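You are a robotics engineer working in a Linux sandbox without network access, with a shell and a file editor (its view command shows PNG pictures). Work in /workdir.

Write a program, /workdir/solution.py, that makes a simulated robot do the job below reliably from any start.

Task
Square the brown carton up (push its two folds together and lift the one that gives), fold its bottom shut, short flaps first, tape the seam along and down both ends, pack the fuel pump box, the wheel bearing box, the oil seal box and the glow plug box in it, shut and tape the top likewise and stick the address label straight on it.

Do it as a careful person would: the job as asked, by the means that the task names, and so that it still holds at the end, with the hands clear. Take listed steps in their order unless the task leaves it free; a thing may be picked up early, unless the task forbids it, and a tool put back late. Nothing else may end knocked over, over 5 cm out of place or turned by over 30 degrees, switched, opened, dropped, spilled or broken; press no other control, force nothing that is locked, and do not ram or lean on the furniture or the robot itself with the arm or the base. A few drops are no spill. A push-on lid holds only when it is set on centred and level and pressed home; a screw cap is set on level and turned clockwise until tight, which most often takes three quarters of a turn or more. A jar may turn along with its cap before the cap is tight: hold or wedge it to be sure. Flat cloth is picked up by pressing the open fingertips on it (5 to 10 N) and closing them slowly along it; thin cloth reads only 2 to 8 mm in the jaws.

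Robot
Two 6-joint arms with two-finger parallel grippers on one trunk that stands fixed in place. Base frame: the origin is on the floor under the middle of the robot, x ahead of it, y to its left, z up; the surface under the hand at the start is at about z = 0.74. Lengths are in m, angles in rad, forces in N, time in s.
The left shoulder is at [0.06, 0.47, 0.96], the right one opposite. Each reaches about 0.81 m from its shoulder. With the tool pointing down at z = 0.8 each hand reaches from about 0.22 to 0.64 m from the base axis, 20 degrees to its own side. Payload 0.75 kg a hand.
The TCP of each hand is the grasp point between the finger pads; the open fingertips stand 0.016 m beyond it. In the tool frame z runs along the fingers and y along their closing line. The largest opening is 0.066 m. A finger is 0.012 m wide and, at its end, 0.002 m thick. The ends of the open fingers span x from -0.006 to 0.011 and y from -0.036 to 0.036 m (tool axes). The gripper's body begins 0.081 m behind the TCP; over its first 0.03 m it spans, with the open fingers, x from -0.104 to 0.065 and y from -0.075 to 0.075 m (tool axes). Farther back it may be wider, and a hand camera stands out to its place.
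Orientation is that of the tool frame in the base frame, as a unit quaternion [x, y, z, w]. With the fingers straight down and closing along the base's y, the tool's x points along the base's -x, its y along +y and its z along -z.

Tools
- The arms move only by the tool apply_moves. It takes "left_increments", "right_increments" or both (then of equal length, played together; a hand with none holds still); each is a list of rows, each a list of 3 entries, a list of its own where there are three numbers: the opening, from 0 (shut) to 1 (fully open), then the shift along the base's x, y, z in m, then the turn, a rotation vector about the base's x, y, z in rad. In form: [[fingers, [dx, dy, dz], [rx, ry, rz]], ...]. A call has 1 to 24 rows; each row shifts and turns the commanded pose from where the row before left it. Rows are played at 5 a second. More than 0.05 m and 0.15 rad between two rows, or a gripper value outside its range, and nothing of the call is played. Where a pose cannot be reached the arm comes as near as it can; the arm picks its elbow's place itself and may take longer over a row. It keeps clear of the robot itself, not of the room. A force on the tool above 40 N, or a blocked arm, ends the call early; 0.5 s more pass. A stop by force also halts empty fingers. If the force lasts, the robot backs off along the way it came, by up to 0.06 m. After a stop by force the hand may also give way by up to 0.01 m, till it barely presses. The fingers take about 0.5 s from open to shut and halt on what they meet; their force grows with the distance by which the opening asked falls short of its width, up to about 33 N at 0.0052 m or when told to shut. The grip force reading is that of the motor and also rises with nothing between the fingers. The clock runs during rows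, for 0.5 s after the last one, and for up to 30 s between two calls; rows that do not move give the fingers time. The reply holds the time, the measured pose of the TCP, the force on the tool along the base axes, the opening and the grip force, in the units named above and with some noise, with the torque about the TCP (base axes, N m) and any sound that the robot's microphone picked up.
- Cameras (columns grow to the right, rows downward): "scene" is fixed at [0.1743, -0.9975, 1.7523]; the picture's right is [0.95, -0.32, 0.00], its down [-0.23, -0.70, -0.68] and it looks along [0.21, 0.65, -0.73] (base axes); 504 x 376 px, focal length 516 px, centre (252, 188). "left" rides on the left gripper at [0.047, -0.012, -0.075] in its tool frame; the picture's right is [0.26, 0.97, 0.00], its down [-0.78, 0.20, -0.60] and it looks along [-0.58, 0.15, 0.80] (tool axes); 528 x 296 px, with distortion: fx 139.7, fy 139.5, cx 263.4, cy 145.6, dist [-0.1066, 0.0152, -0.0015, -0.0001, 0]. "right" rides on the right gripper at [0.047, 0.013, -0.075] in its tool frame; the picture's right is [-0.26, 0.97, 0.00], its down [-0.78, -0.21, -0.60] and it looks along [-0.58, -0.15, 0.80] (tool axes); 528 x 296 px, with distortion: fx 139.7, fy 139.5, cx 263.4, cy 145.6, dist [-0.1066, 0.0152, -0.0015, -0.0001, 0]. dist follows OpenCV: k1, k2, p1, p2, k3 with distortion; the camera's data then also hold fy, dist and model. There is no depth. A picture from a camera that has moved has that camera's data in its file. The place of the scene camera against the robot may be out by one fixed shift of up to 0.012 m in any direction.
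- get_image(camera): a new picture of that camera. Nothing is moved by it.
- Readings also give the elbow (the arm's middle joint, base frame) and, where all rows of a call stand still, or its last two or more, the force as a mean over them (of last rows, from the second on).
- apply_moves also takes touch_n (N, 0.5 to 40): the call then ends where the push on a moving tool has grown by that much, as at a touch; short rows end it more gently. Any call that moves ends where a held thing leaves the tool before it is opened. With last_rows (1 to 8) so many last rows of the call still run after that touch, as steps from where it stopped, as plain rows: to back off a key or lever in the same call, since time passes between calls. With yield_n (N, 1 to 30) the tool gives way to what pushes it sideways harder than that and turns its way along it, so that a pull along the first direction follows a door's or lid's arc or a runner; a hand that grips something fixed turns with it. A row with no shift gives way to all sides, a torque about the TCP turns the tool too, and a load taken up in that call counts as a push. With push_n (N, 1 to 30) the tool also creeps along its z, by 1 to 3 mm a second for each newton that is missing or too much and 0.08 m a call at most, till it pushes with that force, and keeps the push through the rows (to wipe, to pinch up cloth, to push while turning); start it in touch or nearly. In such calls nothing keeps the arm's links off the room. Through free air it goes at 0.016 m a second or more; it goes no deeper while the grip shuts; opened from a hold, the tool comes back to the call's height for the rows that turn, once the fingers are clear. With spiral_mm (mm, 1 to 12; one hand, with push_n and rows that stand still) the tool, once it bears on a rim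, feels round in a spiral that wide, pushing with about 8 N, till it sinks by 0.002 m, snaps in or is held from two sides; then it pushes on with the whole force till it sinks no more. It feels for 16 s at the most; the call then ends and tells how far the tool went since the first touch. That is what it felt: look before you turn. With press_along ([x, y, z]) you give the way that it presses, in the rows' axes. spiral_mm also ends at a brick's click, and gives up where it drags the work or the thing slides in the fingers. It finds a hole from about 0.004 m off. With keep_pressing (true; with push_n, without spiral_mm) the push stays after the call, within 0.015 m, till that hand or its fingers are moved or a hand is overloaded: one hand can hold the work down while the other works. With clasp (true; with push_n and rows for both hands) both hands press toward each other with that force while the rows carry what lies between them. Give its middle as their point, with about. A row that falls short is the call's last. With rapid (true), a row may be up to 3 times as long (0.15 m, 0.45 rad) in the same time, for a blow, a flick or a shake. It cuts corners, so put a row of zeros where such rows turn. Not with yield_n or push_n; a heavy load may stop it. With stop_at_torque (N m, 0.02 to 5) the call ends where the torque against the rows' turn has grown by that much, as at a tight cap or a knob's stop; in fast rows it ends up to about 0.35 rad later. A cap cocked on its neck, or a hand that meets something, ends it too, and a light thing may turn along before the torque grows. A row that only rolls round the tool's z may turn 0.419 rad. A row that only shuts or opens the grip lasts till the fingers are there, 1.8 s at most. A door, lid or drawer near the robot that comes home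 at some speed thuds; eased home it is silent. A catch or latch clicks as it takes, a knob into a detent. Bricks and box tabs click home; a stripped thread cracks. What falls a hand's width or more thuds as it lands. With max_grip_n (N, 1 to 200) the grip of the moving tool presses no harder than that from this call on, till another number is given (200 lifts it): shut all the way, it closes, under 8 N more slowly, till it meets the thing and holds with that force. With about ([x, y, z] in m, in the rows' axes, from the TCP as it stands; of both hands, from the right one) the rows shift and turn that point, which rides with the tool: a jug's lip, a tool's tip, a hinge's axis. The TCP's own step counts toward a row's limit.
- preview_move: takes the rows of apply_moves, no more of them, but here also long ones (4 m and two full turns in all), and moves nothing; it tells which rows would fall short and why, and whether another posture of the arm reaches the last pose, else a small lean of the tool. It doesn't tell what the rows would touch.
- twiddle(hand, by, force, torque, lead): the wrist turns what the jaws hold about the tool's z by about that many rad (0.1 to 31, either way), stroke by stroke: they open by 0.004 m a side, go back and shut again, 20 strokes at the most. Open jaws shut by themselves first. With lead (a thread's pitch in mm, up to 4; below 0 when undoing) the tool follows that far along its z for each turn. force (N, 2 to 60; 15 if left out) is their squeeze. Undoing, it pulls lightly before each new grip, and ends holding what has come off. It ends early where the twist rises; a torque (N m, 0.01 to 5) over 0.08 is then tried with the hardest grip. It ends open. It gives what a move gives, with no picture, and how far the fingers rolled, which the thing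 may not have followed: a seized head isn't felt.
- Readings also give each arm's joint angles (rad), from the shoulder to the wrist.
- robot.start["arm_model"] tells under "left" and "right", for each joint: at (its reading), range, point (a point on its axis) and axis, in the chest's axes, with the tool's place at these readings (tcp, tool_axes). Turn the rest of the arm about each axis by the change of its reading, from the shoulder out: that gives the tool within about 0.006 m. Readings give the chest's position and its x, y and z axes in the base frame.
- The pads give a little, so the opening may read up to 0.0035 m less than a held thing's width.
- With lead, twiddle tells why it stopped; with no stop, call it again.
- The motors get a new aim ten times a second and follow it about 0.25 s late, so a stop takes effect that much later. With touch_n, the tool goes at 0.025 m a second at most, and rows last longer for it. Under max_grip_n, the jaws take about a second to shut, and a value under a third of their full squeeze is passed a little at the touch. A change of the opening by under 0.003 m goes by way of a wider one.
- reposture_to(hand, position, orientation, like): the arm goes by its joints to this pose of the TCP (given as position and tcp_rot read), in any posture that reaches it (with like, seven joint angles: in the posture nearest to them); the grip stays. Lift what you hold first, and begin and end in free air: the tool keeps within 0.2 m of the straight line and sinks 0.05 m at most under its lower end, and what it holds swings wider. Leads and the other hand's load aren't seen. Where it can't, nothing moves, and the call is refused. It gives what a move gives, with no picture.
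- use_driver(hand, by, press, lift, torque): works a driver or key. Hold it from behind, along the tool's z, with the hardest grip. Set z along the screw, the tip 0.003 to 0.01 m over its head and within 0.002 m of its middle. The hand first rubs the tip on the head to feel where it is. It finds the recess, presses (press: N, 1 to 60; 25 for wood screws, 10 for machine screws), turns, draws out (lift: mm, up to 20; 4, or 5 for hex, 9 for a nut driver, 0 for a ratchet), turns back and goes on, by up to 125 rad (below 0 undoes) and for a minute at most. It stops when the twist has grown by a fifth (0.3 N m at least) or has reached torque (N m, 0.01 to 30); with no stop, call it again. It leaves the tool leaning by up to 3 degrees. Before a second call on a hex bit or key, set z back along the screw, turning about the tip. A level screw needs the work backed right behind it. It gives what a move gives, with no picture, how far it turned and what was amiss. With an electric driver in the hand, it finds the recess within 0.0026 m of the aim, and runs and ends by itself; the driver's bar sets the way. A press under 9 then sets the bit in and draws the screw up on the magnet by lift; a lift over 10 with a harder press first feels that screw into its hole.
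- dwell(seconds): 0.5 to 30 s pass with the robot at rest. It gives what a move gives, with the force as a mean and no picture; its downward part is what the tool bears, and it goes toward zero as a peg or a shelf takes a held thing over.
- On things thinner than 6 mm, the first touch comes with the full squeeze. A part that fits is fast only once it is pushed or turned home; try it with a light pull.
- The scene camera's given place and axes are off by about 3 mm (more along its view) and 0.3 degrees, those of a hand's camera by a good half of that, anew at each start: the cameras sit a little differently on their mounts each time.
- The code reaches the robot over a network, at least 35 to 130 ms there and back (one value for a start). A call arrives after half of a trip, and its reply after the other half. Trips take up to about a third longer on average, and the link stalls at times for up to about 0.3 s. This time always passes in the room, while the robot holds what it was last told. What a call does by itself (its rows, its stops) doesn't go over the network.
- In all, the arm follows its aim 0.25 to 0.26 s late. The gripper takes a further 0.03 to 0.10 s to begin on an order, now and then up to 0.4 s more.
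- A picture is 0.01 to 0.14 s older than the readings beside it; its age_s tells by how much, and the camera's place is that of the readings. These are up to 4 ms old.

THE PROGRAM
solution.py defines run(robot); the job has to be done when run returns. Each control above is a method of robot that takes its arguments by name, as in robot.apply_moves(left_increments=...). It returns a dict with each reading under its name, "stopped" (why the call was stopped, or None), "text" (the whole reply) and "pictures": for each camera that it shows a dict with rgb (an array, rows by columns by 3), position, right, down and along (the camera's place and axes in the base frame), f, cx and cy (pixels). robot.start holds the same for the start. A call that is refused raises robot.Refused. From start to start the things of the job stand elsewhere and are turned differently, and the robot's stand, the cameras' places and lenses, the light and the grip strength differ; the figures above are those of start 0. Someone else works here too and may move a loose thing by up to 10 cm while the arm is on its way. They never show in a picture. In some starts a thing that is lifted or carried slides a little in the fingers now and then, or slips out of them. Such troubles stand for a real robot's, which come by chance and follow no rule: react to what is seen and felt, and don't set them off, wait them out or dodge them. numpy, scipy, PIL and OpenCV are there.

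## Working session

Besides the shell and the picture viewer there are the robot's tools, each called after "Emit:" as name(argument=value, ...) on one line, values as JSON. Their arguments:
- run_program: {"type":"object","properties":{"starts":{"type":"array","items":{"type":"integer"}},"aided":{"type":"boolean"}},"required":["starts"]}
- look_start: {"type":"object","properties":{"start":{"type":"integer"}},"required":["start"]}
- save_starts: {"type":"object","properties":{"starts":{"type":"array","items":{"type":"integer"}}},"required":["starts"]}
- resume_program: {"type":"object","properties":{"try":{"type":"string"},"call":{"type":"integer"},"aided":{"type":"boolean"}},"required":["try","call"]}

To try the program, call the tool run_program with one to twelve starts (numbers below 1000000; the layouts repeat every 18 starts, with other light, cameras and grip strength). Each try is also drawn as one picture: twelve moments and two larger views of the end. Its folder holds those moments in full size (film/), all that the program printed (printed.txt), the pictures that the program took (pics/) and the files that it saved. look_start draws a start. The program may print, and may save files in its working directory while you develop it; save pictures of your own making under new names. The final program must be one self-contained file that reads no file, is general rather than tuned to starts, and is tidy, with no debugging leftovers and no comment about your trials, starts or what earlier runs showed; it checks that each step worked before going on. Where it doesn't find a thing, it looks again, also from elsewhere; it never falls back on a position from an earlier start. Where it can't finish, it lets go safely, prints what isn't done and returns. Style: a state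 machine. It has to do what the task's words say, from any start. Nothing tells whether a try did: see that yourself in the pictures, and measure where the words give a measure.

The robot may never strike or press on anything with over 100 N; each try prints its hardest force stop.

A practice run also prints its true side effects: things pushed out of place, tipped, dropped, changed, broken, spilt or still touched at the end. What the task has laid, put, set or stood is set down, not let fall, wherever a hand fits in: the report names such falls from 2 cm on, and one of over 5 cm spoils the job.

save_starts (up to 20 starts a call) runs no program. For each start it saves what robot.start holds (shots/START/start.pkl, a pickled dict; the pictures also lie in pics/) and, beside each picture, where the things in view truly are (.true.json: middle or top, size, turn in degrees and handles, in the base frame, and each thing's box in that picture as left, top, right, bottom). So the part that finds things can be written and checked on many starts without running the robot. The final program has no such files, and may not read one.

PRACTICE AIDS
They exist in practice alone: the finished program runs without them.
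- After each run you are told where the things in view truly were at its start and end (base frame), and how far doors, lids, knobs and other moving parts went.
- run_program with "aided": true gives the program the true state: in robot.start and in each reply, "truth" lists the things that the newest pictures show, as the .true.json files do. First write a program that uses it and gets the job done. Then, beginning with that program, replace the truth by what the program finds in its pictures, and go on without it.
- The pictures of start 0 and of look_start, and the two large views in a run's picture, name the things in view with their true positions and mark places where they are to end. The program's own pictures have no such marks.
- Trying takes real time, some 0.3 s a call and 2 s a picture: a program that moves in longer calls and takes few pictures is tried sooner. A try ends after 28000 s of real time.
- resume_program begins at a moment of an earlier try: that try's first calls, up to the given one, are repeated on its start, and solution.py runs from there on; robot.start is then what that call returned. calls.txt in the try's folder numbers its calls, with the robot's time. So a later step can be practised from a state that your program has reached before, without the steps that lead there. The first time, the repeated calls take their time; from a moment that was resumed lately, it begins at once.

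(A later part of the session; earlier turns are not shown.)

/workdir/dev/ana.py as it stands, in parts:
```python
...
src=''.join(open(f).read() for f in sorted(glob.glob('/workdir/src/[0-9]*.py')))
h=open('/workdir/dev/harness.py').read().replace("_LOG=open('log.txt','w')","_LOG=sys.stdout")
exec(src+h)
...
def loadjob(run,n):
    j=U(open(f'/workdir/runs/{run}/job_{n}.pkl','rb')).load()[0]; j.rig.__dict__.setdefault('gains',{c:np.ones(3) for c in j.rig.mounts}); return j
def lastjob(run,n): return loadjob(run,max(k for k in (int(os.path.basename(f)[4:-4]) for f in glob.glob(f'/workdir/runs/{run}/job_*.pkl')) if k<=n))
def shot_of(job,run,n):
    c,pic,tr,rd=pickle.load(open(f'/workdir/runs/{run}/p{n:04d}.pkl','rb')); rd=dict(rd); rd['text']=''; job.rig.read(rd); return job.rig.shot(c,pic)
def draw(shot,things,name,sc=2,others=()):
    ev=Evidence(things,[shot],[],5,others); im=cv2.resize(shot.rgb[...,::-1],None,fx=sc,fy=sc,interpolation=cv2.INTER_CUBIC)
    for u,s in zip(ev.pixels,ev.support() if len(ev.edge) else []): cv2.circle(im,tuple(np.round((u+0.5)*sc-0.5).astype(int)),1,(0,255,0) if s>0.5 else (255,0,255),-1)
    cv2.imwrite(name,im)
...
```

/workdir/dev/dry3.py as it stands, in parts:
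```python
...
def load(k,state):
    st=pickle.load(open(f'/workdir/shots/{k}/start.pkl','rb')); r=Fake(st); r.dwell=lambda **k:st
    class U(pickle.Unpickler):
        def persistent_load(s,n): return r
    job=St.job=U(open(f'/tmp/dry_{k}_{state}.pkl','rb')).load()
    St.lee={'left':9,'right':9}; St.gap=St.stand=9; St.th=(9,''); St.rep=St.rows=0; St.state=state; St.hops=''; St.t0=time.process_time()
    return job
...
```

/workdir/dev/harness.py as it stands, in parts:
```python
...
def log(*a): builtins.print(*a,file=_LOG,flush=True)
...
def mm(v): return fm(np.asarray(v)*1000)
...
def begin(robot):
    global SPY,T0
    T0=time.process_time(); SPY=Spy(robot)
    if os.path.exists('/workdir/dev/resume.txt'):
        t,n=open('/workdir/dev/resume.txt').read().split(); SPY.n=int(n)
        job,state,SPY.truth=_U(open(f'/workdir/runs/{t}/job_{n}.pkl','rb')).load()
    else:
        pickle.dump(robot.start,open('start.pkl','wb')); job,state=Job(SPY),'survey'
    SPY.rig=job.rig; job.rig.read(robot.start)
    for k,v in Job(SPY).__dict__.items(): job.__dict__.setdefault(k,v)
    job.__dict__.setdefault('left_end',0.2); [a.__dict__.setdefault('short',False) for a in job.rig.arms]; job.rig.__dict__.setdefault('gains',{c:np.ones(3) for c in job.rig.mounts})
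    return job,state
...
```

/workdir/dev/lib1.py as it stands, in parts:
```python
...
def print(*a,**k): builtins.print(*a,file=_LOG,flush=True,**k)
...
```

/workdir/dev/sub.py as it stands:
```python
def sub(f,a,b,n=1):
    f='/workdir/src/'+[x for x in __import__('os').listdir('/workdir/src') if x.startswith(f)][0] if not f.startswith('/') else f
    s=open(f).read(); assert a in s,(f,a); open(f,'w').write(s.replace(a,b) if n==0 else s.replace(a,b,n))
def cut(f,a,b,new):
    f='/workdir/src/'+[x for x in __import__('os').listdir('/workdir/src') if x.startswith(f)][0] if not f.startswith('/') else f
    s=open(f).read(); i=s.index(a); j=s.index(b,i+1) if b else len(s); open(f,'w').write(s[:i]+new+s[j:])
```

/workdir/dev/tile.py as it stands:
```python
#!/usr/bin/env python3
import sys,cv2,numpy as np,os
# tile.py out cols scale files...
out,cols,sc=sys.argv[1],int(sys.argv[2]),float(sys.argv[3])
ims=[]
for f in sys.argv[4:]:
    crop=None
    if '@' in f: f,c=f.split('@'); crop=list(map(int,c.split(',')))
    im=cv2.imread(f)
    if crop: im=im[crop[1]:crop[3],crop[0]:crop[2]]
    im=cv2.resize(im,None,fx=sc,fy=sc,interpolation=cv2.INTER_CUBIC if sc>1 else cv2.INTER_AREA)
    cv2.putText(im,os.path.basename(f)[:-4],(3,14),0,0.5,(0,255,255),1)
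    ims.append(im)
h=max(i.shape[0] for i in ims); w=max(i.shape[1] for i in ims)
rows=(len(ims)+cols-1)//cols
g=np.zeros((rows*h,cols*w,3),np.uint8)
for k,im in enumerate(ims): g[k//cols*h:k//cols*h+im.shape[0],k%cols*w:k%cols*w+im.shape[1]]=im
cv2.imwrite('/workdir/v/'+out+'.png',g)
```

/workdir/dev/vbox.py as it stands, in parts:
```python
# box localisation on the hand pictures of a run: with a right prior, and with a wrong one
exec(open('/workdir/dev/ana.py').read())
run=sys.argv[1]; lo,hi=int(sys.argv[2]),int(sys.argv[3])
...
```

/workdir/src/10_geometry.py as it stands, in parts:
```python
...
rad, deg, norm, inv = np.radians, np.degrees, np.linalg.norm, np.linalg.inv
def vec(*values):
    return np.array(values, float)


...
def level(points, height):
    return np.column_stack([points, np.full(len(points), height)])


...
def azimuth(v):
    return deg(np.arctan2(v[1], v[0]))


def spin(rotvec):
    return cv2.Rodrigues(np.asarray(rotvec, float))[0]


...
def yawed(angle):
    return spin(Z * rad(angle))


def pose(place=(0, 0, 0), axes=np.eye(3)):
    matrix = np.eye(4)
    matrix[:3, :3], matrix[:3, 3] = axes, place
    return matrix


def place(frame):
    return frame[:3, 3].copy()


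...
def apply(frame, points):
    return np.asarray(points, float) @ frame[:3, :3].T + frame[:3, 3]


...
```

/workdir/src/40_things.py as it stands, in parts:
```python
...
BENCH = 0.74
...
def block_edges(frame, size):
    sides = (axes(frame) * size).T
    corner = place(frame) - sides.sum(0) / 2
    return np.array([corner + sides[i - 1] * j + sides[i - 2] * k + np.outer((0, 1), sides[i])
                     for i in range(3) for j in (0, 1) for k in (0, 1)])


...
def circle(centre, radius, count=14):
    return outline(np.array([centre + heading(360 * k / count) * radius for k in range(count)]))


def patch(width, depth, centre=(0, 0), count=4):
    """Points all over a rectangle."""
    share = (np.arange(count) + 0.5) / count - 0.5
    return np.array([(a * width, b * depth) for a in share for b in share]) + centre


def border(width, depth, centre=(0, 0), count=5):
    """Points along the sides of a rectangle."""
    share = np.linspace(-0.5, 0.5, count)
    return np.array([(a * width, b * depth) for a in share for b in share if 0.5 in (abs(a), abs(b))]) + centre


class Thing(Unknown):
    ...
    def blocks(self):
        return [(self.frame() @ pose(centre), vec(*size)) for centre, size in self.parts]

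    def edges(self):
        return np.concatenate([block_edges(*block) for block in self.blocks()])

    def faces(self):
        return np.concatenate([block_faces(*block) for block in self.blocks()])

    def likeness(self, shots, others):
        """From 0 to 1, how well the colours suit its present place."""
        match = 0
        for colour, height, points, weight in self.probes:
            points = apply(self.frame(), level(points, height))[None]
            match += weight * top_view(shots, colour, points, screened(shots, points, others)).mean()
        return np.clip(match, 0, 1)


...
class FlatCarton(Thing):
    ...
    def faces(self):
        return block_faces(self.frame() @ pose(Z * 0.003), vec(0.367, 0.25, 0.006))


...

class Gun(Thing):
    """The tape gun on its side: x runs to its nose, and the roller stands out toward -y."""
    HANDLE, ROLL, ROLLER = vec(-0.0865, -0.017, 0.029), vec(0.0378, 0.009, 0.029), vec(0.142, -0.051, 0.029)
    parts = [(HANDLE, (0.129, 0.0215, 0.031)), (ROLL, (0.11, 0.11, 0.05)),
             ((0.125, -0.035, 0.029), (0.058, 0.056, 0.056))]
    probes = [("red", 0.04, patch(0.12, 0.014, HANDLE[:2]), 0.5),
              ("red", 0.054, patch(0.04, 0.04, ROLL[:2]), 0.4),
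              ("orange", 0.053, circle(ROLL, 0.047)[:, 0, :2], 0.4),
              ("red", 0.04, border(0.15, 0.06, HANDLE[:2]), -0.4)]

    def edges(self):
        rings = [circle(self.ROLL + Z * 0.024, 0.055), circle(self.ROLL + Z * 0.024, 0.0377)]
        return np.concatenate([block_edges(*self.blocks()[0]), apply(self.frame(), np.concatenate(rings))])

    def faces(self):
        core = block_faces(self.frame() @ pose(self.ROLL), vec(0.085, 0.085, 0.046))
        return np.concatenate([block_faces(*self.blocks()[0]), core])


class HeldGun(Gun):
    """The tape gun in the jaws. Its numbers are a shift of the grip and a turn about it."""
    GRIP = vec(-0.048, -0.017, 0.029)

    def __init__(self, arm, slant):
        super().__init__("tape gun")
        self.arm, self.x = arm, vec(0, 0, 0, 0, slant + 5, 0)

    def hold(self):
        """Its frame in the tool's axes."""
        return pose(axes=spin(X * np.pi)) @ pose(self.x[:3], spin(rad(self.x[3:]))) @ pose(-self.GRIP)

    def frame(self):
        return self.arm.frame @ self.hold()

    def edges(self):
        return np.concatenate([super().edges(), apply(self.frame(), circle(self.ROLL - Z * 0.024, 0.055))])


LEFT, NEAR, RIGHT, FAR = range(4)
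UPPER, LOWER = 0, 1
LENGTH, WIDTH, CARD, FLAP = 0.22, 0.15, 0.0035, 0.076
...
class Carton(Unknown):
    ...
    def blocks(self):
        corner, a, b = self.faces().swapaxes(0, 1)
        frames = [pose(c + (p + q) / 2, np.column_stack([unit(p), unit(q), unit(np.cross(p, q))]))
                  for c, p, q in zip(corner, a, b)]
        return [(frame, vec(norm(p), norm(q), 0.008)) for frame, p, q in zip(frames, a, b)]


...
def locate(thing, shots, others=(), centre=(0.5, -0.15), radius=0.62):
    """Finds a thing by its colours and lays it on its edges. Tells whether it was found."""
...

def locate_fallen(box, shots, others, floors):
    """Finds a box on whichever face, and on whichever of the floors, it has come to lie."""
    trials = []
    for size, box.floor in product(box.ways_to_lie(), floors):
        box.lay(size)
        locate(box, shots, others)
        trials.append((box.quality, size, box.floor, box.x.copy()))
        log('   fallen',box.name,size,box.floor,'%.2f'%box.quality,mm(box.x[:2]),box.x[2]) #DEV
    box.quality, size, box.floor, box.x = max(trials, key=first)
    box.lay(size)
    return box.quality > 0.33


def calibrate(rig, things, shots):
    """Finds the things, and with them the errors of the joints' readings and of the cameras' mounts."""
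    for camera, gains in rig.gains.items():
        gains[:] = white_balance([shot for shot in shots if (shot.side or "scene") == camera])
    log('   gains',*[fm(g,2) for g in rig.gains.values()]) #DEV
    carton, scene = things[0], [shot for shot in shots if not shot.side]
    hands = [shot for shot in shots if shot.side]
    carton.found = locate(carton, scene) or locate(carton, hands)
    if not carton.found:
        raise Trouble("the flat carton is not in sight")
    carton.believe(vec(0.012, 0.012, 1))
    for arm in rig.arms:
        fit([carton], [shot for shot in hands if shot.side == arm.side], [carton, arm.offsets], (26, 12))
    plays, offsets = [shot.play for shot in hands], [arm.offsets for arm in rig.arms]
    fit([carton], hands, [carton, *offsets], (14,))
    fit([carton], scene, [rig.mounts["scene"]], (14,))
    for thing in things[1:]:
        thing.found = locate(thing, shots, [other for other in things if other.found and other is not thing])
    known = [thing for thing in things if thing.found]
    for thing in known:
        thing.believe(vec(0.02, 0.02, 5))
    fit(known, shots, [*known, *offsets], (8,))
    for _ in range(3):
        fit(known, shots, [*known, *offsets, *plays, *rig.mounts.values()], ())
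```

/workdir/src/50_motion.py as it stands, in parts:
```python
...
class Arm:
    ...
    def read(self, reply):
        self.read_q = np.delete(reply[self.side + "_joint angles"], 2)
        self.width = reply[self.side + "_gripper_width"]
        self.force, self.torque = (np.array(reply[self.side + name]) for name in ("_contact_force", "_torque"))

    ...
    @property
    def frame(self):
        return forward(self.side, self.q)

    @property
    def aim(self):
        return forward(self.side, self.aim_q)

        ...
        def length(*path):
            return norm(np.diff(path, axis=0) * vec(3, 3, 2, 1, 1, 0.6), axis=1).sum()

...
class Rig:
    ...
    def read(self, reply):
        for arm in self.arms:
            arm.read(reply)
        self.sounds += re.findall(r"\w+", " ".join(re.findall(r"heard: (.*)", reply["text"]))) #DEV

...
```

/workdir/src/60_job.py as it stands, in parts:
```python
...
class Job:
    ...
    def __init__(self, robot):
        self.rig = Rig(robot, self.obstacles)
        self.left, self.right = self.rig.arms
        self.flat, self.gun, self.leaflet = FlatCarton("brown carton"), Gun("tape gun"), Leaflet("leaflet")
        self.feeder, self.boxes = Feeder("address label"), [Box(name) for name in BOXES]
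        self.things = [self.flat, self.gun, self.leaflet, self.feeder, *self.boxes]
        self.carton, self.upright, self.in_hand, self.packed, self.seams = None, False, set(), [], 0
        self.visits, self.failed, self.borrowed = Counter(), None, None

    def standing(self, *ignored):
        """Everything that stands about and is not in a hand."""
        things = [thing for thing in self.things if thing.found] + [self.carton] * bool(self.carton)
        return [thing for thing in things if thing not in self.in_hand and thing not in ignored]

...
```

```bash
cd /workdir; cat src/62_fold.py src/64_turn.py src/66_label.py; cat dev/sub.py
```

```text
    # -------- folding the flaps

    def rake(self, wall, along, *rest):
        """Folds a flap with the sloping back of a finger, which presses the carton down as well.

        rest: the fingertip's way on from there, as distance inward, height and the hand's tilt."""
        carton, arm, out = self.carton, self.right, self.carton.walls()[2][wall]
        angles = rad(np.linspace(min(carton.flaps[UPPER, wall], 53), 53, 5))
        way = [(FLAP * np.sin(a) - 0.018, FLAP * np.cos(a) - 0.016, 30) for a in angles]
        way = [np.add(way[0], (-0.004, 0.05, 0)), np.add(way[0], (-0.004, 0.012, 0)), *way, *rest]
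        frames = arm.choose([[tip_at(carton.near(wall, inward, height, along), leaning(azimuth(out), tilt, roll))
                              @ pose(X * -0.015) for inward, height, tilt in way] for roll in (90, -90)])
        arm.grip = 0.0
        arm.travel(*frames)
        arm.move(frames[1])
        arm.settle()
        return frames[2:]

    def fold_short(self):
        for wall in (FAR, NEAR):
            way = self.rake(wall, 0, (0.053, 0.013, 30), (0.054, -0.002, 30), (0.046, -0.018, 30))
            self.right.move(*way, speed=0.05)
            self.right.settle(Z)
            self.right.check_down("a short flap")
            self.rig.robot.dwell(seconds=CREASING)
            self.right.shift(Z * 0.146 - self.carton.walls()[2][wall] * 0.008)
            self.carton.flaps[UPPER, wall] = 66
            self.follow(self.look("right", "scene"), corner=1.5, flaps=np.eye(4)[wall] * 7 + 1)
        return "fold_long"

    def on_rim(self, *angles):
        """Frames in which the back of the left hand's lower finger lies on the LEFT flap's rim."""
        def frame(angle):
            tool = leaning(azimuth(self.carton.frame()[:3, 1]) + 25, np.interp(angle, (45, 90), (88, 63)), 90)
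            tool = facing(tool, X)
            return pose(self.carton.flap_point(LEFT, FLAP, 0.076, angle), tool) @ pose(Y * 0.008 * np.sign(tool[2, 1]))

        return [frame(angle) for angle in angles]

    def fold_long(self):
        """The right hand holds both short flaps down from between them while the left one folds a long flap."""
        carton, left, right = self.carton, self.left, self.right
        course, across, _ = axes(carton.frame()).T
        aside = np.interp(carton.flaps[UPPER, RIGHT], (-25, -5), (0.2, 0.1))
        tool = facing(pointing(course * 0.49 - across * aside - Z, course), across)
        covered = carton.flaps[UPPER, LEFT] > 35             # then the short flaps are held down already
        hold = tip_at(carton.near(LEFT, 0.081, 0.06 if covered else -0.019, 0.0265), tool)
        arc = self.on_rim(*np.linspace(min(carton.flaps[UPPER, LEFT], 45), 45, 5), 60, 75, 88)
        left.grip, right.grip = 0.0, 1.0
        right.travel(raised(hold, 0.13), hold)
        left.travel(raised(arc[0], 0.025), *arc)
        right.move(raised(hold, 0.045))
        right.settle()
        right.move(hold, speed=0.04)
        right.settle(Z)
        left.move(raised(arc[0], 0.006))
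        left.settle()
        left.move(arc[0])
        left.press(across * 1.5 - Z * 7)
        left.move(*arc[1:5], speed=0.04)
        right.move(raised(hold, 0.02), shifted(hold, across * 0.02 + Z * 0.06), shifted(hold, across * 0.02 + Z * 0.14))
        left.press(-Z * 7)
        left.move(*arc[5:], speed=0.05)
        left.press(-Z * 12)
        left.check_down("the first long flap")
        carton.flaps[UPPER] = 90, 90, carton.flaps[UPPER, RIGHT], 90
        self.follow(self.look("right", "left", "scene"), corner=1.5, flaps=vec(2, 0, 2, 0))
        return "shut"

    def brace(self, aside, along=0.0):
        """The left hand presses the carton down from beside the seam."""
        left, (course, across, _) = self.left, axes(self.carton.frame()).T
        above = shifted(self.on_rim(88)[0], Z * 0.012 - across * aside + course * along)
        if "press" in left.loads:
            left.let_up(Z * 0.015)
        else:
            left.grip = 0.0
            left.travel(raised(above, 0.03), raised(above, -0.03))
        left.move(above)
        left.touch(-Z, 0.035, "the carton")
        left.press(-Z * 14)

    def shut(self):
        """The right hand folds the other long flap; then a finger of the left one lies across the seam."""
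        carton, left, right = self.carton, self.left, self.right
        pin = lower_tip_at(carton.near(LEFT, 0.06, CARD / 2, -0.025), axes(right.aim), right.grip)
        right.move(raised(pin, 0.012))
        right.press(-Z * 10, aim=pin)
        self.brace(0.034)
        right.let_up(Z * 0.12)
        way, arc = self.rake(RIGHT, 0.04, (0.051, 0.014, 20), (0.051, 0.002, 8)), self.on_rim(45, 60, 75, 90)
        right.move(way[0])
        right.press(-Z * 4)
        right.move(*way[1:], speed=0.05)
        right.press(-Z * 13)
        right.check_down("the second long flap")
        left.let_up(Z * 0.06)
        left.move(*arc[:2], speed=0.05)
        left.press(-Z * 5)
        left.move(*arc[2:], speed=0.05)
        left.press(-Z * 14)
        left.check_down("the seam")
        right.let_up(Z * 0.12)
        carton.flaps[UPPER] = 90
        self.follow(self.look("right", "left", "scene"), corner=1.5, flaps=2)
        return "take_gun"

    # -------- turning over

    def turn_over(self):
        """Clasps the carton between the fingertips of both hands and rolls it over onto its bottom."""
        carton, left, right = self.carton, self.left, self.right
        start, pivot = carton.frame(), Z * -0.03
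        across, height = start[:3, 1], TOP
        goal = pose(self.workplace() + Z * (BENCH + height), yawed(COURSE))
        first, last = start @ pose(pivot), goal @ pose(-pivot)
        shares = np.r_[0, np.linspace(0, 1, 13), 1]
        lifts = np.r_[0, np.full(13, 0.105), -0.003]
        shift, swing = difference(first, last)
        spots = [pose(place(first) + shift * share + Z * lift, spin(swing * share) @ axes(first))
                 for share, lift in zip(shares, lifts)]

        def rolling(sense, camera):
            tools = [spin(Y * sense * rad(180 * share - 25)) @ spin(X * rad(20 - 40 * share)) @ pointing(-Y, X * camera)
                     for share in shares]
            return [spot @ tip_at(Y * (WIDTH / 2 + CARD), tool) for spot, tool in zip(spots, tools)]

        def pivoting(turn, tilt, roll):
            tool = leaning(azimuth(across) + turn, tilt, roll)
            return [tip_at(apply(spot, Y * -(WIDTH / 2 + CARD)), tool) for spot in spots]

        ways = {right: right.choose([rolling(*how) for how in product((1, -1), (1, -1))]),
                left: left.choose([pivoting(*how) for how in product((15, 30, 45), (55, 70, 85), (0, 90, -90))])}
        inward = {left: across, right: -across}
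        left.grip, right.grip = 0.0, 1.0
        for arm, way in ways.items():
            arm.travel(shifted(way[0], inward[arm] * -0.024), *way)
            arm.move(shifted(way[0], inward[arm] * -0.01))
            arm.settle()
        self.rig.move({arm: way[:1] for arm, way in ways.items()})
        self.rig.send({arm: arm.pressing(inward[arm] * 10) for arm in ways})
        show('clasped',left,right); truth('clasped') #DEV
        off = difference(left.aim, left.frame)[0] - difference(right.aim, right.frame)[0]
        off -= across * (off @ across)
        sense = np.sign(difference(*ways[right][1:3])[1] @ across)
        ways[left] = [shifted(frame, spin(across * sense * np.pi * share) @ off)
                      for frame, share in zip(ways[left], shares)]
        for part, speed in ((slice(1, 2), 0.07), (slice(2, 8), 0.12), (slice(8, -1), 0.12), (slice(-1, None), 0.05)):
            self.rig.move({arm: way[part] for arm, way in ways.items()}, speed)
            for arm in ways:
                arm.settle(Z, 0.003)
            show('moved',left,right); truth('moved') #DEV
        self.rig.send({arm: arm.pressing(np.zeros(3)) for arm in ways})
        self.rig.move({arm: [shifted(arm.aim, inward[arm] * -0.035 + Z * 0.01)] for arm in ways})
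        carton.x[6:] = 180 - carton.x[6], *carton.flaps[LOWER, [LEFT, FAR, RIGHT, NEAR]], 90, 90, 90, 90
        carton.put(goal)
        self.upright = True
        for arm in ways:
            arm.let_up(inward[arm] * -0.01 + Z * 0.06)
        self.follow(self.look("right", "left", "scene"), shift=0.012, turn=4, corner=1.5, flaps=3)
        return "spread"

    def spread(self):
        """Pinches both long flaps and bends them outward at once, so that a hand fits in between them."""
        carton, left, right = self.carton, self.left, self.right
        course, across, _ = axes(carton.frame()).T
        bends = {left: (LEFT, -38), right: (RIGHT, -48)}

        def arc(arm, along, slant, side):
            (wall, bend), frames = bends[arm], []
            for angle in np.linspace(carton.flaps[UPPER, wall], bend, 7):
                rim, hinge = (carton.flap_point(wall, reach, along, angle) for reach in (FLAP, 0))
                down = unit(hinge - rim)
                tool = facing(pointing(course * np.tan(rad(slant)) + down, np.cross(down, course)), course * side)
                frames.append(tip_at(rim + down * 0.028, tool))
            return [frames[0] @ pose(Z * -0.065), *frames]

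        options = {left: product((0.045, 0.065), (-25, -32, -40, -50), [1]), right: product([0.01], (15, 25), (1, -1))}
        ways = {arm: arm.choose([arc(arm, *how) for how in options[arm]]) for arm in bends}
        for arm, way in ways.items():
            arm.grip = 0.45
            arm.travel(*way)
        before = carton.frame()
        self.follow(self.look("right", "left", "scene"), shift=0.004, turn=2, corner=1, flaps=2)
        ways = {arm: [carton.frame() @ inv(before) @ frame for frame in way] for arm, way in ways.items()}
        for arm, way in ways.items():
            arm.move(way[1] @ pose(Z * -0.045))
            arm.settle()
            arm.move(way[1], speed=0.05)
            arm.grip = 0.0
        self.rig.play({arm: [arm.aim_q] * 4 for arm in ways})
        show('astride',left,right); truth('astride','left','right') #DEV
        if not all(0.0008 < arm.width < 0.0048 for arm in ways):
            raise Trouble("a hand missed its flap")
        self.rig.move({arm: way[2:] for arm, way in ways.items()}, speed=0.05)
        self.rig.robot.dwell(seconds=CREASING)
        show('bent',left,right); truth('bent','left','right','scene') #DEV
        self.rig.move({arm: way[-2:3:-1] for arm, way in ways.items()}, speed=0.05)
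        left.grip = right.grip = 0.3
        self.rig.play({arm: [arm.aim_q] * 2 for arm in ways})
        self.rig.move({arm: [shifted(arm.aim, arm.aim[:3, 2] * -0.06)] for arm in ways})
        for wall, bend in bends.values():
            carton.flaps[UPPER, wall] = bend / 2
        self.follow(self.look("right", "left", "scene"), corner=1, flaps=vec(5, 1, 5, 1))
        return "pack"
    # -------- labelling

    def take_label(self):
        """Pinches the label's free edge and peels it off the feeder."""
        feeder, arm, depth = self.feeder, self.left, HeldLabel.PINCH

        def pinch(inward, height=0.0):
            edge = apply(feeder.frame(), (0, inward - feeder.LABEL[1] / 2, feeder.HEIGHT + height))
            return tip_at(edge, leaning(feeder.x[2] + 90, 60, 90))

        self.park(self.right)
        arm.grip = 0.45
        arm.travel(pinch(-0.03, 0.05), pinch(-0.02), pinch(depth), pinch(depth, 0.1))
        if not self.still_there(feeder, "left", "scene"):
            return "take_label"
        arm.move(pinch(-0.02))
        arm.settle()
        arm.move(pinch(depth), speed=0.04)
        arm.settle()
        arm.fingers(0.0)
        arm.move(pinch(depth, 0.03), pinch(depth - 0.01, 0.11), speed=0.04)
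        arm.take(apply(HeldLabel(arm).frame(), level(patch(0.06, 0.11, count=3), 0)), 0.025)
        labellog(self,'peeled') #DEV
        return "lay_label"

    def on_label(self, along, height):
        """A point given from where the label's middle is to lie."""
        return apply(self.carton.frame(), self.address + vec(along, 0, TOP + height))

    def over_label(self, along, height):
        return tip_at(self.on_label(along, height), leaning(azimuth(self.carton.frame()[:3, 0]), 20, 180))

    def lay_label(self):
        """Lets the label's free end down on the carton first and lays it from there."""
        carton, left, right, label = self.carton, self.left, self.right, HeldLabel(self.left)

        def laying():
            tool, end = leaning(azimuth(-carton.frame()[:3, 0]), 62, 90), Feeder.LABEL[1] / 2 - label.PINCH
            way = (-0.022, 0.095), (-0.022, 0.078), (-0.016, 0.055), (-0.008, 0.04), (-0.003, 0.025), (0, 0.008)
            return [tip_at(self.on_label(end + along, height), tool) @ inv(label.slip()) for along, height in way]

        for along in np.arange(0, 0.04, 0.005):
            self.address = vec(along, -0.026, 0)
            if left.posture_for(laying())[1] > 1.14:
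                break
        left.travel(*laying())
        right.grip = 0.75
        right.travel(self.over_label(-0.09, 0.11), self.over_label(-0.05, 0))
        shots = self.look("right", "scene")
        self.follow(shots, shift=0.005, turn=2, corner=0.5)
        label.believe(vec(0.004, 0.004, 5, 3))
        label.quality = fit([label], shots, [label], (20, 8), [carton]).quality()
        log('   held label',label.x,label.quality,label.likeness(shots,[])); [sketch(x,[label],f'label{i}.png') for i,x in enumerate(shots)] #DEV
        if label.quality < 0.33 or label.likeness(shots, []) < 0.4:
            raise Trouble("the label is not in the left hand")
        left.move(laying()[1], speed=0.04)
        left.settle()
        left.move(*laying()[2:], speed=0.04)
        labellog(self,'laid') #DEV
        return "press_label"

    def press_label(self):
        """The right hand pats the label down toward the left one, pins it while that lets go, and pats the rest."""
        left, right, course = self.left, self.right, self.carton.frame()[:3, 0]

        def pat(spots):
            right.move(*[self.over_label(along, height) for along in spots
                         for height in (0.009, -0.011, -0.011, 0.009, 0.009)], speed=0.07)

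        right.move(self.over_label(-0.05, 0.015))
        right.settle()
        pat(np.arange(-0.05, 0.005, 0.0125))
        right.press(-Z * 12, aim=self.over_label(0, 0))
        left.grip, left.cargo = 0.25, left.cargo[:0]
        left.shift(Z * 0.005)
        left.fingers(0.25)
        left.move(shifted(left.aim, course * 0.03), shifted(left.aim, course * 0.06 + Z * 0.03), speed=0.04)
        labellog(self,'free') #DEV
        self.park(left)
        right.let_up(Z * 0.012)
        pat(np.arange(0.0125, 0.055, 0.0125))
        right.grip = 0.2
        pat(np.arange(0.05, -0.055, -0.0125))
        right.grip = 1.0
        right.shift(Z * 0.1)
        labellog(self,'done') #DEV
        return "check_label"

    def check_label(self):
        carton, label, shots = self.carton, Label("address label"), self.look("right", "scene")
        self.follow(shots, corner=0.5)
        label.floor = place(carton.frame())[2] + TOP
        found = locate(label, shots, [], place(carton.frame()), 0.12)
        log('   label',label.quality,terr(label),mm(apply(inv(carton.frame()),place(label.frame()))),wrap(label.x[2] - azimuth(carton.frame()[:3, 0]), 90)) #DEV
        if not found or abs(wrap(label.x[2] - azimuth(carton.frame()[:3, 0]), 90)) > 6:
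            raise Trouble("the label does not lie straight on the carton")
        self.park(self.right)
        return "done"

def sub(f,a,b,n=1):
    f='/workdir/src/'+[x for x in __import__('os').listdir('/workdir/src') if x.startswith(f)][0] if not f.startswith('/') else f
    s=open(f).read(); assert a in s,(f,a); open(f,'w').write(s.replace(a,b) if n==0 else s.replace(a,b,n))
def cut(f,a,b,new):
    f='/workdir/src/'+[x for x in __import__('os').listdir('/workdir/src') if x.startswith(f)][0] if not f.startswith('/') else f
    s=open(f).read(); i=s.index(a); j=s.index(b,i+1) if b else len(s); open(f,'w').write(s[:i]+new+s[j:])
```

```bash
cd /workdir; cat runs/097_start23/log.txt | cut -c1-200 | head -60; ls runs/097_start23/*.pkl | tr '\n' ' '; ls runs/098_start16/job*
```

```text
   INJECTED tape 10 (534,-627,967) (0.75,0.15,-0.64)
       fuel pump box [0.428, 0.136, 0.76] -9.0 tilt 0
       wheel bearing box [0.529, -0.08, 0.752] -93.0 tilt 0
       oil seal box [0.429, -0.041, 0.756] -59.0 tilt 0
       glow plug box [0.442, 0.051, 0.754] 169.0 tilt 0
       address label [0.56, 0.033, 0.815] -90.0 tilt 0
       red tape gun [0.433, -0.642, 0.767] 41.0 tilt 176
       label feeder [0.586, 0.033, 0.777] -90.0 tilt 0
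TROUBLE tape injected slip
 #233 l (313,-180,924) e(-2,-2,0) r(-0,-0,0) F(-1,2,14) w0.0 lee0.40
 #233 r (534,-627,967) e(0,0,0) r(0,0,0) F(-2,2,-1) w0.0 lee0.61
   TRUTH trouble #236 o(380,-212,866) az151 w(-0.00,-0.00,1.00) th87 U(90,0,90,90) L(-1,1,3,-1)
=== recover at call 236 t=334 cpu=1
  follow #265 no truth
  follow #265 no truth
   carton [88.80038567 88.60577791 88.91357639 88.97579981] 0.43 o(371,-159,866) az146 w(0.00,0.00,1.00) th87 U(86,89,81,87) L(0,0,0,0)
  follow #265 no truth
  follow #265 no truth
   carton [50. 80. 50. 80.] 0.54 o(371,-158,866) az146 w(0.00,0.00,1.00) th87 U(52,89,53,87) L(0,0,0,0)
  follow #265 no truth
  follow #265 no truth
   carton [50. 80. 50. 80.] 0.54 o(371,-158,866) az146 w(0.00,0.00,1.00) th87 U(52,89,53,87) L(0,0,0,0)
TROUBLE recover the tape gun is not in sight
 #295 l (359,269,1028) e(-1,-1,-2) r(-0,-0,-0) F(1,-1,1) w16.0 lee0.94
 #295 r (361,-270,1030) e(1,0,0) r(-0,-0,0) F(3,1,1) w16.0 lee0.93
   TRUTH trouble #298 o(377,-158,866) az147 w(-0.00,0.00,1.00) th88 U(53,89,53,89) L(2,1,0,-1)
=== recover at call 298 t=412 cpu=13
  follow #325 no truth
  follow #325 no truth
   carton [51.86290301 88.86238773 52.81039004 86.8387492 ] 0.53 o(372,-158,866) az146 w(0.00,0.00,1.00) th87 U(52,89,53,87) L(0,0,0,0)
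  follow #325 no truth
  follow #325 no truth
   carton [50. 80. 50. 80.] 0.53 o(372,-158,866) az146 w(0.00,0.00,1.00) th87 U(52,89,53,87) L(0,0,0,0)
  follow #325 no truth
  follow #325 no truth
   carton [50. 80. 50. 80.] 0.53 o(372,-158,866) az146 w(0.00,0.00,1.00) th87 U(52,89,53,87) L(0,0,0,0)
TROUBLE recover the tape gun is not in sight
 #355 l (359,269,1030) e(-1,-1,-0) r(-0,-0,-0) F(2,-1,0) w32.0 lee0.93
 #355 r (361,-269,1030) e(1,1,-0) r(-0,-0,0) F(2,1,0) w32.0 lee0.93
   TRUTH trouble #358 o(377,-158,866) az147 w(-0.00,0.00,1.00) th88 U(53,89,53,89) L(2,1,0,-1)
=== recover at call 358 t=484 cpu=24
  follow #385 no truth
  follow #385 no truth
   carton [51.99411324 89.11643566 53.10764615 87.07798363] 0.53 o(371,-158,866) az146 w(0.00,0.00,1.00) th87 U(52,89,53,87) L(0,0,0,0)
  follow #385 no truth
  follow #385 no truth
   carton [50. 80. 50. 80.] 0.53 o(371,-158,866) az146 w(0.00,0.00,1.00) th87 U(52,89,53,87) L(0,0,0,0)
  follow #385 no truth
  follow #385 no truth
   carton [50. 80. 50. 80.] 0.53 o(371,-158,866) az146 w(0.00,0.00,1.00) th87 U(52,89,53,87) L(0,0,0,0)
TROUBLE recover the tape gun is not in sight
 #415 l (361,269,1029) e(1,-1,-1) r(0,-0,-0) F(2,-1,0) w49.0 lee0.94
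 #415 r (362,-269,1030) e(2,1,0) r(-0,0,-0) F(2,2,0) w49.0 lee0.93
   TRUTH trouble #418 o(377,-158,866) az147 w(-0.00,0.00,1.00) th88 U(53,89,53,89) L(2,1,0,-1)
=== recover at call 418 t=554 cpu=35
  follow #445 no truth
  follow #445 no truth
   carton [51.9048993  89.25018201 52.73173224 86.93491513] 0.52 o(371,-158,866) az146 w(0.00,0.00,1.00) th88 U(52,90,53,86) L(0,0,0,0)
  follow #445 no truth
  follow #445 no truth
runs/097_start23/calls.pkl runs/097_start23/f0265.pkl runs/097_start23/f0325.pkl runs/097_start23/f0385.pkl runs/097_start23/f0445.pkl runs/097_start23/f0505.pkl runs/097_start23/f0565.pkl runs/097_start23/f0625.pkl runs/097_start23/f0685.pkl runs/097_start23/f0745.pkl runs/097_start23/f0805.pkl runs/097_start23/job_236.pkl runs/097_start23/job_298.pkl runs/097_start23/job_358.pkl runs/097_start23/job_418.pkl runs/097_start23/job_478.pkl runs/097_start23/job_538.pkl runs/097_start23/job_598.pkl runs/097_start23/job_658.pkl runs/097_start23/job_718.pkl runs/097_start23/job_778.pkl runs/097_start23/job_838.pkl runs/097_start23/job_850.pkl runs/097_start23/p0231.pkl runs/097_start23/p0232.pkl runs/097_start23/p0233.pkl runs/097_start23/p0234.pkl runs/097_start23/p0235.pkl runs/097_start23/p0236.pkl runs/097_start23/p0252.pkl runs/097_start23/p0254.pkl runs/097_start23/p0256.pkl runs/097_start23/p0259.pkl runs/097_start23/p0261.pkl runs/097_start23/p0263.pkl runs/097_start23/p0265.pkl runs/097_start23/p0267.pkl runs/097_start23/p0269.pkl runs/097_start23/p0271.pkl runs/097_start23/p0274.pkl runs/097_start23/p0276.pkl runs/097_start23/p0278.pkl runs/097_start23/p0280.pkl runs/097_start23/p0282.pkl runs/097_start23/p0284.pkl runs/097_start23/p0286.pkl runs/097_start23/p0289.pkl runs/097_start23/p0291.pkl runs/097_start23/p0293.pkl runs/097_start23/p0295.pkl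 runs/097_start23/p0296.pkl runs/097_start23/p0297.pkl runs/097_start23/p0298.pkl runs/097_start23/p0312.pkl runs/097_start23/p0314.pkl runs/097_start23/p0316.pkl runs/097_start23/p0319.pkl runs/097_start23/p0321.pkl runs/097_start23/p0323.pkl runs/097_start23/p0325.pkl runs/097_start23/p0327.pkl runs/097_start23/p0329.pkl runs/097_start23/p0331.pkl runs/097_start23/p0334.pkl runs/097_start23/p0336.pkl runs/097_start23/p0338.pkl runs/097_start23/p0340.pkl runs/097_start23/p0342.pkl runs/097_start23/p0344.pkl runs/097_start23/p0346.pkl runs/097_start23/p0349.pkl runs/097_start23/p0351.pkl runs/097_start23/p0353.pkl runs/097_start23/p0355.pkl runs/097_start23/p0356.pkl runs/097_start23/p0357.pkl runs/097_start23/p0358.pkl runs/097_start23/p0372.pkl runs/097_start23/p0374.pkl runs/097_start23/p0376.pkl runs/097_start23/p0379.pkl runs/097_start23/p0381.pkl runs/097_start23/p0383.pkl runs/097_start23/p0385.pkl runs/097_start23/p0387.pkl runs/097_start23/p0389.pkl runs/097_start23/p0391.pkl runs/097_start23/p0394.pkl runs/097_start23/p0396.pkl runs/097_start23/p0398.pkl runs/097_start23/p0400.pkl runs/097_start23/p0402.pkl runs/097_start23/p0404.pkl runs/097_start23/p0406.pkl runs/097_start23/p0409.pkl runs/097_start23/p0411.pkl runs/097_start23/p0413.pkl runs/097_start23/p0415.pkl runs/097_start23/p0416.pkl runs/097_start23/p0417.pkl runs/097_start23/p0418.pkl runs/097_start23/p0432.pkl runs/097_start23/p0434.pkl runs/097_start23/p0436.pkl runs/097_start23/p0439.pkl runs/097_start23/p0441.pkl runs/097_start23/p0443.pkl runs/097_start23/p0445.pkl runs/097_start23/p0447.pkl runs/097_start23/p0449.pkl runs/097_start23/p0451.pkl runs/097_start23/p0454.pkl runs/097_start23/p0456.pkl runs/097_start23/p0458.pkl runs/097_start23/p0460.pkl runs/097_start23/p0462.pkl runs/097_start23/p0464.pkl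 runs/097_start23/p0466.pkl runs/097_start23/p0469.pkl runs/097_start23/p0471.pkl runs/097_start23/p0473.pkl runs/097_start23/p0475.pkl runs/097_start23/p0476.pkl runs/097_start23/p0477.pkl runs/097_start23/p0478.pkl runs/097_start23/p0492.pkl runs/097_start23/p0494.pkl runs/097_start23/p0496.pkl runs/097_start23/p0499.pkl runs/097_start23/p0501.pkl runs/097_start23/p0503.pkl runs/097_start23/p0505.pkl runs/097_start23/p0507.pkl runs/097_start23/p0509.pkl runs/097_start23/p0511.pkl runs/097_start23/p0514.pkl runs/097_start23/p0516.pkl runs/097_start23/p0518.pkl runs/097_start23/p0520.pkl runs/097_start23/p0522.pkl runs/097_start23/p0524.pkl runs/097_start23/p0526.pkl runs/097_start23/p0529.pkl runs/097_start23/p0531.pkl runs/097_start23/p0533.pkl runs/097_start23/p0535.pkl runs/097_start23/p0536.pkl runs/097_start23/p0537.pkl runs/097_start23/p0538.pkl runs/097_start23/p0552.pkl runs/097_start23/p0554.pkl runs/097_start23/p0556.pkl runs/097_start23/p0559.pkl runs/097_start23/p0561.pkl runs/097_start23/p0563.pkl runs/097_start23/p0565.pkl runs/097_start23/p0567.pkl runs/097_start23/p0569.pkl runs/097_start23/p0571.pkl runs/097_start23/p0574.pkl runs/097_start23/p0576.pkl runs/097_start23/p0578.pkl runs/097_start23/p0580.pkl runs/097_start23/p0582.pkl runs/097_start23/p0584.pkl runs/097_start23/p0586.pkl runs/097_start23/p0589.pkl runs/097_start23/p0591.pkl runs/097_start23/p0593.pkl runs/097_start23/p0595.pkl runs/097_start23/p0596.pkl runs/097_start23/p0597.pkl runs/097_start23/p0598.pkl runs/097_start23/p0612.pkl runs/097_start23/p0614.pkl runs/097_start23/p0616.pkl runs/097_start23/p0619.pkl runs/097_start23/p0621.pkl runs/097_start23/p0623.pkl runs/097_start23/p0625.pkl runs/097_start23/p0627.pkl runs/097_start23/p0629.pkl runs/097_start23/p0631.pkl runs/097_start23/p0634.pkl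 runs/097_start23/p0636.pkl runs/097_start23/p0638.pkl runs/097_start23/p0640.pkl runs/097_start23/p0642.pkl runs/097_start23/p0644.pkl runs/097_start23/p0646.pkl runs/097_start23/p0649.pkl runs/097_start23/p0651.pkl runs/097_start23/p0653.pkl runs/097_start23/p0655.pkl runs/097_start23/p0656.pkl runs/097_start23/p0657.pkl runs/097_start23/p0658.pkl runs/097_start23/p0672.pkl runs/097_start23/p0674.pkl runs/097_start23/p0676.pkl runs/097_start23/p0679.pkl runs/097_start23/p0681.pkl runs/097_start23/p0683.pkl runs/097_start23/p0685.pkl runs/097_start23/p0687.pkl runs/097_start23/p0689.pkl runs/097_start23/p0691.pkl runs/097_start23/p0694.pkl runs/097_start23/p0696.pkl runs/097_start23/p0698.pkl runs/097_start23/p0700.pkl runs/097_start23/p0702.pkl runs/097_start23/p0704.pkl runs/097_start23/p0706.pkl runs/097_start23/p0709.pkl runs/097_start23/p0711.pkl runs/097_start23/p0713.pkl runs/097_start23/p0715.pkl runs/097_start23/p0716.pkl runs/097_start23/p0717.pkl runs/097_start23/p0718.pkl runs/097_start23/p0732.pkl runs/097_start23/p0734.pkl runs/097_start23/p0736.pkl runs/097_start23/p0739.pkl runs/097_start23/p0741.pkl runs/097_start23/p0743.pkl runs/097_start23/p0745.pkl runs/097_start23/p0747.pkl runs/097_start23/p0749.pkl runs/097_start23/p0751.pkl runs/097_start23/p0754.pkl runs/097_start23/p0756.pkl runs/097_start23/p0758.pkl runs/097_start23/p0760.pkl runs/097_start23/p0762.pkl runs/097_start23/p0764.pkl runs/097_start23/p0766.pkl runs/097_start23/p0769.pkl runs/097_start23/p0771.pkl runs/097_start23/p0773.pkl runs/097_start23/p0775.pkl runs/097_start23/p0776.pkl runs/097_start23/p0777.pkl runs/097_start23/p0778.pkl runs/097_start23/p0792.pkl runs/097_start23/p0794.pkl runs/097_start23/p0796.pkl runs/097_start23/p0799.pkl runs/097_start23/p0801.pkl runs/097_start23/p0803.pkl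 runs/097_start23/p0805.pkl runs/097_start23/p0807.pkl runs/097_start23/p0809.pkl runs/097_start23/p0811.pkl runs/097_start23/p0814.pkl runs/097_start23/p0816.pkl runs/097_start23/p0818.pkl runs/097_start23/p0820.pkl runs/097_start23/p0822.pkl runs/097_start23/p0824.pkl runs/097_start23/p0826.pkl runs/097_start23/p0829.pkl runs/097_start23/p0831.pkl runs/097_start23/p0833.pkl runs/097_start23/p0835.pkl runs/097_start23/p0836.pkl runs/097_start23/p0837.pkl runs/097_start23/p0838.pkl runs/098_start16/job_103.pkl
runs/098_start16/job_1045.pkl
runs/098_start16/job_1107.pkl
runs/098_start16/job_1169.pkl
runs/098_start16/job_119.pkl
runs/098_start16/job_1231.pkl
runs/098_start16/job_1293.pkl
runs/098_start16/job_1355.pkl
runs/098_start16/job_1417.pkl
runs/098_start16/job_142.pkl
runs/098_start16/job_1479.pkl
runs/098_start16/job_1493.pkl
runs/098_start16/job_168.pkl
runs/098_start16/job_204.pkl
runs/098_start16/job_225.pkl
runs/098_start16/job_300.pkl
runs/098_start16/job_31.pkl
runs/098_start16/job_314.pkl
runs/098_start16/job_323.pkl
runs/098_start16/job_359.pkl
runs/098_start16/job_388.pkl
runs/098_start16/job_420.pkl
runs/098_start16/job_462.pkl
runs/098_start16/job_499.pkl
runs/098_start16/job_517.pkl
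runs/098_start16/job_546.pkl
runs/098_start16/job_589.pkl
runs/098_start16/job_626.pkl
runs/098_start16/job_673.pkl
runs/098_start16/job_70.pkl
runs/098_start16/job_702.pkl
runs/098_start16/job_73.pkl
runs/098_start16/job_744.pkl
runs/098_start16/job_771.pkl
runs/098_start16/job_792.pkl
runs/098_start16/job_821.pkl
runs/098_start16/job_840.pkl
runs/098_start16/job_914.pkl
runs/098_start16/job_920.pkl
runs/098_start16/job_983.pkl
```

```bash
cd /workdir; cp -r src keep/src_098; cat > /tmp/e.py <<'E'
exec(open('/workdir/dev/sub.py').read())
sub('40','''    def frame(self):
        return pose((*self.x[:2], self.floor), yawed(self.x[2]))

    def put(self, frame):
        self.x = vec(*place(frame)[:2], azimuth(frame[:3, 0]))
''','''    def footing(self):
        return pose((*self.x[:2], self.floor), yawed(self.x[2]))

    def frame(self):
        return self.footing()

    def put(self, frame):
        self.x = vec(*place(frame)[:2], azimuth(frame[:3, 0]))
''')
sub('40','points = apply(self.frame(), level(points, height))[None]','points = apply(self.footing(), level(points, height))[None]')
cut('40','class Gun(Thing):','    def faces(self):\n        core','''class Gun(Thing):
    """The tape gun: x runs to its nose, the roller stands out toward -y, and it is meant to lie with z up."""
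    HANDLE, ROLL, ROLLER = vec(-0.0865, -0.017, 0.029), vec(0.0378, 0.009, 0.029), vec(0.142, -0.051, 0.029)
    RESTS = {0: (0, 0.029), 90: (7, 0.046), 180: (4, 0.027), -90: (21, 0.05)}    # side: its nose's rise, its height
    parts = [(HANDLE, (0.129, 0.0215, 0.031)), (ROLL, (0.11, 0.11, 0.05)),
             ((0.125, -0.035, 0.029), (0.058, 0.056, 0.056))]
    probes = [("red", 0.04, patch(0.12, 0.014, HANDLE[:2]), 0.5),
              ("red", 0.054, patch(0.04, 0.04, ROLL[:2]), 0.4),
              ("orange", 0.053, circle(ROLL, 0.047)[:, 0, :2], 0.4),
              ("red", 0.04, border(0.15, 0.06, HANDLE[:2]), -0.4)]

    def __init__(self):
        super().__init__("tape gun")
        self.lay(0)

    def lay(self, side):
        """Sets the side on which it lies, as a turn about its length."""
        rise, height = self.RESTS[side]
        self.side = side
        self.rest = pose(Z * height, spin(-Y * rad(rise)) @ spin(X * rad(side))) @ pose(Z * -self.HANDLE[2])
        handle, tape = apply(self.rest, self.HANDLE), apply(self.rest, circle(self.ROLL, 0.047)[1:7, 0])
        self.probes = [("red", handle[2], patch(0.12, 0.014, handle[:2]), 0.8),
                       ("orange", tape[:, 2].mean(), tape[:, :2], 0.5),
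                       ("red", handle[2], border(0.15, 0.08, handle[:2]), -0.4)] if side else Gun.probes

    def ways_to_lie(self):
        return list(self.RESTS)

    def frame(self):
        return self.footing() @ self.rest

    def rims(self):
        """The height and radius of each circle that shows on the roll."""
        return [(0.024, 0.055), (0.024, 0.0377)] + [(-0.024, 0.055), (-0.024, 0.0377)] * bool(self.side)

    def edges(self):
        rims = [circle(self.ROLL + Z * height, radius) for height, radius in self.rims()]
        return np.concatenate([block_edges(*self.blocks()[0]), apply(self.frame(), np.concatenate(rims))])

''')
sub('40','''        super().__init__("tape gun")
        self.arm, self.x = arm, vec(0, 0, 0, 0, slant + 5, 0)''','''        super().__init__()
        self.arm, self.x = arm, vec(0, 0, 0, 0, slant + 5, 0)''')
sub('40','''    def edges(self):
        return np.concatenate([super().edges(), apply(self.frame(), circle(self.ROLL - Z * 0.024, 0.055))])
''','''    def rims(self):
        return super().rims() + [(-0.024, 0.055)]
''')
cut('40','def locate_fallen(','def calibrate(','''def locate_fallen(thing, shots, others, floors=(BENCH,)):
    """Finds a thing on whichever side, and on whichever of the floors, it has come to lie."""
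    trials = []
    for way, thing.floor in product(thing.ways_to_lie(), floors):
        thing.lay(way)
        locate(thing, shots, others)
        trials.append((thing.quality, way, thing.floor, thing.x.copy()))
        log('   fallen',thing.name,way,thing.floor,'%.2f'%thing.quality,mm(thing.x[:2]),thing.x[2]) #DEV
    thing.quality, way, thing.floor, thing.x = max(trials, key=first)
    thing.lay(way)
    return thing.quality > 0.33


''')
sub('60','Gun("tape gun")','Gun()')
E
python3 /tmp/e.py
python3 - <<'E'
import re
p='/workdir/dev/harness.py'; s=open(p).read()
s=s.replace("    job.__dict__.setdefault('left_end',0.2);","    'rest' in job.gun.__dict__ or job.gun.lay(0); 'held_gun' not in job.__dict__ or 'rest' in job.held_gun.__dict__ or job.held_gun.lay(0)\n    job.__dict__.setdefault('left_end',0.2);")
open(p,'w').write(s)
p='/workdir/dev/ana.py'; s=open(p).read()
s=s.replace("j.rig.__dict__.setdefault(","'rest' in j.gun.__dict__ or j.gun.lay(0); j.rig.__dict__.setdefault(")
open(p,'w').write(s)
E
cat > /tmp/a.py <<'E'
exec(open('/workdir/dev/ana.py').read())
for run,n,ps in (('097_start23',298,[312,314,316,319,321,323,325]),('098_start16',983,None),('098_start6',None,None),('095_start27',None,None)):
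    ks=sorted(int(os.path.basename(f)[1:5]) for f in glob.glob(f'runs/{run}/p[0-9]*.pkl'))
    if n is None: n=int(re.findall(r'=== recover at call (\d+)',open(f'runs/{run}/log.txt').read())[0])
    ps=ps or [k for k in ks if k>n][:7]
    job=loadjob(run,n); shots=[shot_of(job,run,k) for k in ps]
    tr=[t for k in ps for t in pickle.load(open(f'runs/{run}/p{k:04d}.pkl','rb'))[2] or [] if 'gun' in t['name']]
    print(run,ps,tr[:1])
    t0=time.time(); print(locate_fallen(job.gun,shots,job.standing(job.gun)),job.gun.side,mm(apply(job.gun.frame(),Z*0.029)),mm(apply(job.gun.frame(),Gun.HANDLE-X*0.007)),time.time()-t0)
    for i in (3,4): draw(shots[i],[job.gun],f'/tmp/{run}_{i}.png')
E
python3 /tmp/a.py
```

```text
097_start23 [312, 314, 316, 319, 321, 323, 325] [{'name': 'red tape gun', 'centre': [0.433, -0.642, 0.767], 'size': [0.307, 0.125, 0.058], 'yaw': 41.0, 'tilt': 176, 'foot_top_z': [0.727, 0.808], 'handles': [[0.351, -0.69, 0.761]]}]
   fallen tape gun 0 0.74 0.24 (458,-642) 10.333504291833536
   fallen tape gun 90 0.74 0.28 (458,-642) 10.333504291833536
   fallen tape gun 180 0.74 0.39 (427,-642) 40.49152032442644
   fallen tape gun -90 0.74 0.32 (427,-642) 40.49152032442644
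True 180 (427,-642,767) (345,-690,760) 6.4904162883758545
098_start16 [999, 1001, 1003, 1006, 1008, 1010, 1012] [{'name': 'red tape gun', 'centre': [0.571, -0.596, 0.786], 'size': [0.307, 0.125, 0.058], 'yaw': 28.0, 'tilt': 90, 'foot_top_z': [0.706, 0.865], 'handles': [[0.49, -0.638, 0.758]]}]
   fallen tape gun 0 0.74 0.28 (519,-494) 10.371759962546575
   fallen tape gun 90 0.74 0.43 (561,-594) 27.17337479613874
   fallen tape gun 180 0.74 0.35 (571,-612) 23.69607017556591
   fallen tape gun -90 0.74 0.34 (561,-598) 23.329671721909133
True 90 (561,-594,786) (481,-636,758) 6.446803092956543
098_start6 [233, 235, 237, 240, 242, 244, 246] [{'name': 'red tape gun', 'centre': [0.543, -0.565, 0.769], 'size': [0.307, 0.125, 0.058], 'yaw': 6.0, 'tilt': 0, 'foot_top_z': [0.74, 0.798], 'handles': [[0.451, -0.591, 0.769]]}]
   fallen tape gun 0 0.74 0.60 (534,-568) 4.589319298446958
   fallen tape gun 90 0.74 0.31 (534,-568) 4.589319298446958
   fallen tape gun 180 0.74 0.34 (537,-579) 19.055175217712435
   fallen tape gun -90 0.74 0.34 (529,-553) 20.16036276084312
True 0 (534,-568,769) (442,-592,769) 6.462448358535767
095_start27 [1171, 1173, 1175, 1178, 1180, 1182, 1184] [{'name': 'red tape gun', 'centre': [0.422, -0.613, 0.769], 'size': [0.307, 0.125, 0.058], 'yaw': 26.0, 'tilt': 0, 'foot_top_z': [0.74, 0.798], 'handles': [[0.346, -0.67, 0.769]]}]
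   fallen tape gun 0 0.74 0.59 (422,-612) 26.7101277167078
   fallen tape gun 90 0.74 0.32 (422,-612) 26.7101277167078
   fallen tape gun 180 0.74 0.46 (420,-607) 46.86514885901902
   fallen tape gun -90 0.74 0.34 (430,-634) 23.879448910171817
True 0 (422,-612,769) (346,-669,769) 6.902496337890625
```

```bash
cd /workdir; python3 dev/tile.py g 2 0.75 /tmp/097_start23_3.png /tmp/097_start23_4.png /tmp/098_start16_3.png /tmp/098_start16_4.png
```

```text
(no output)
```

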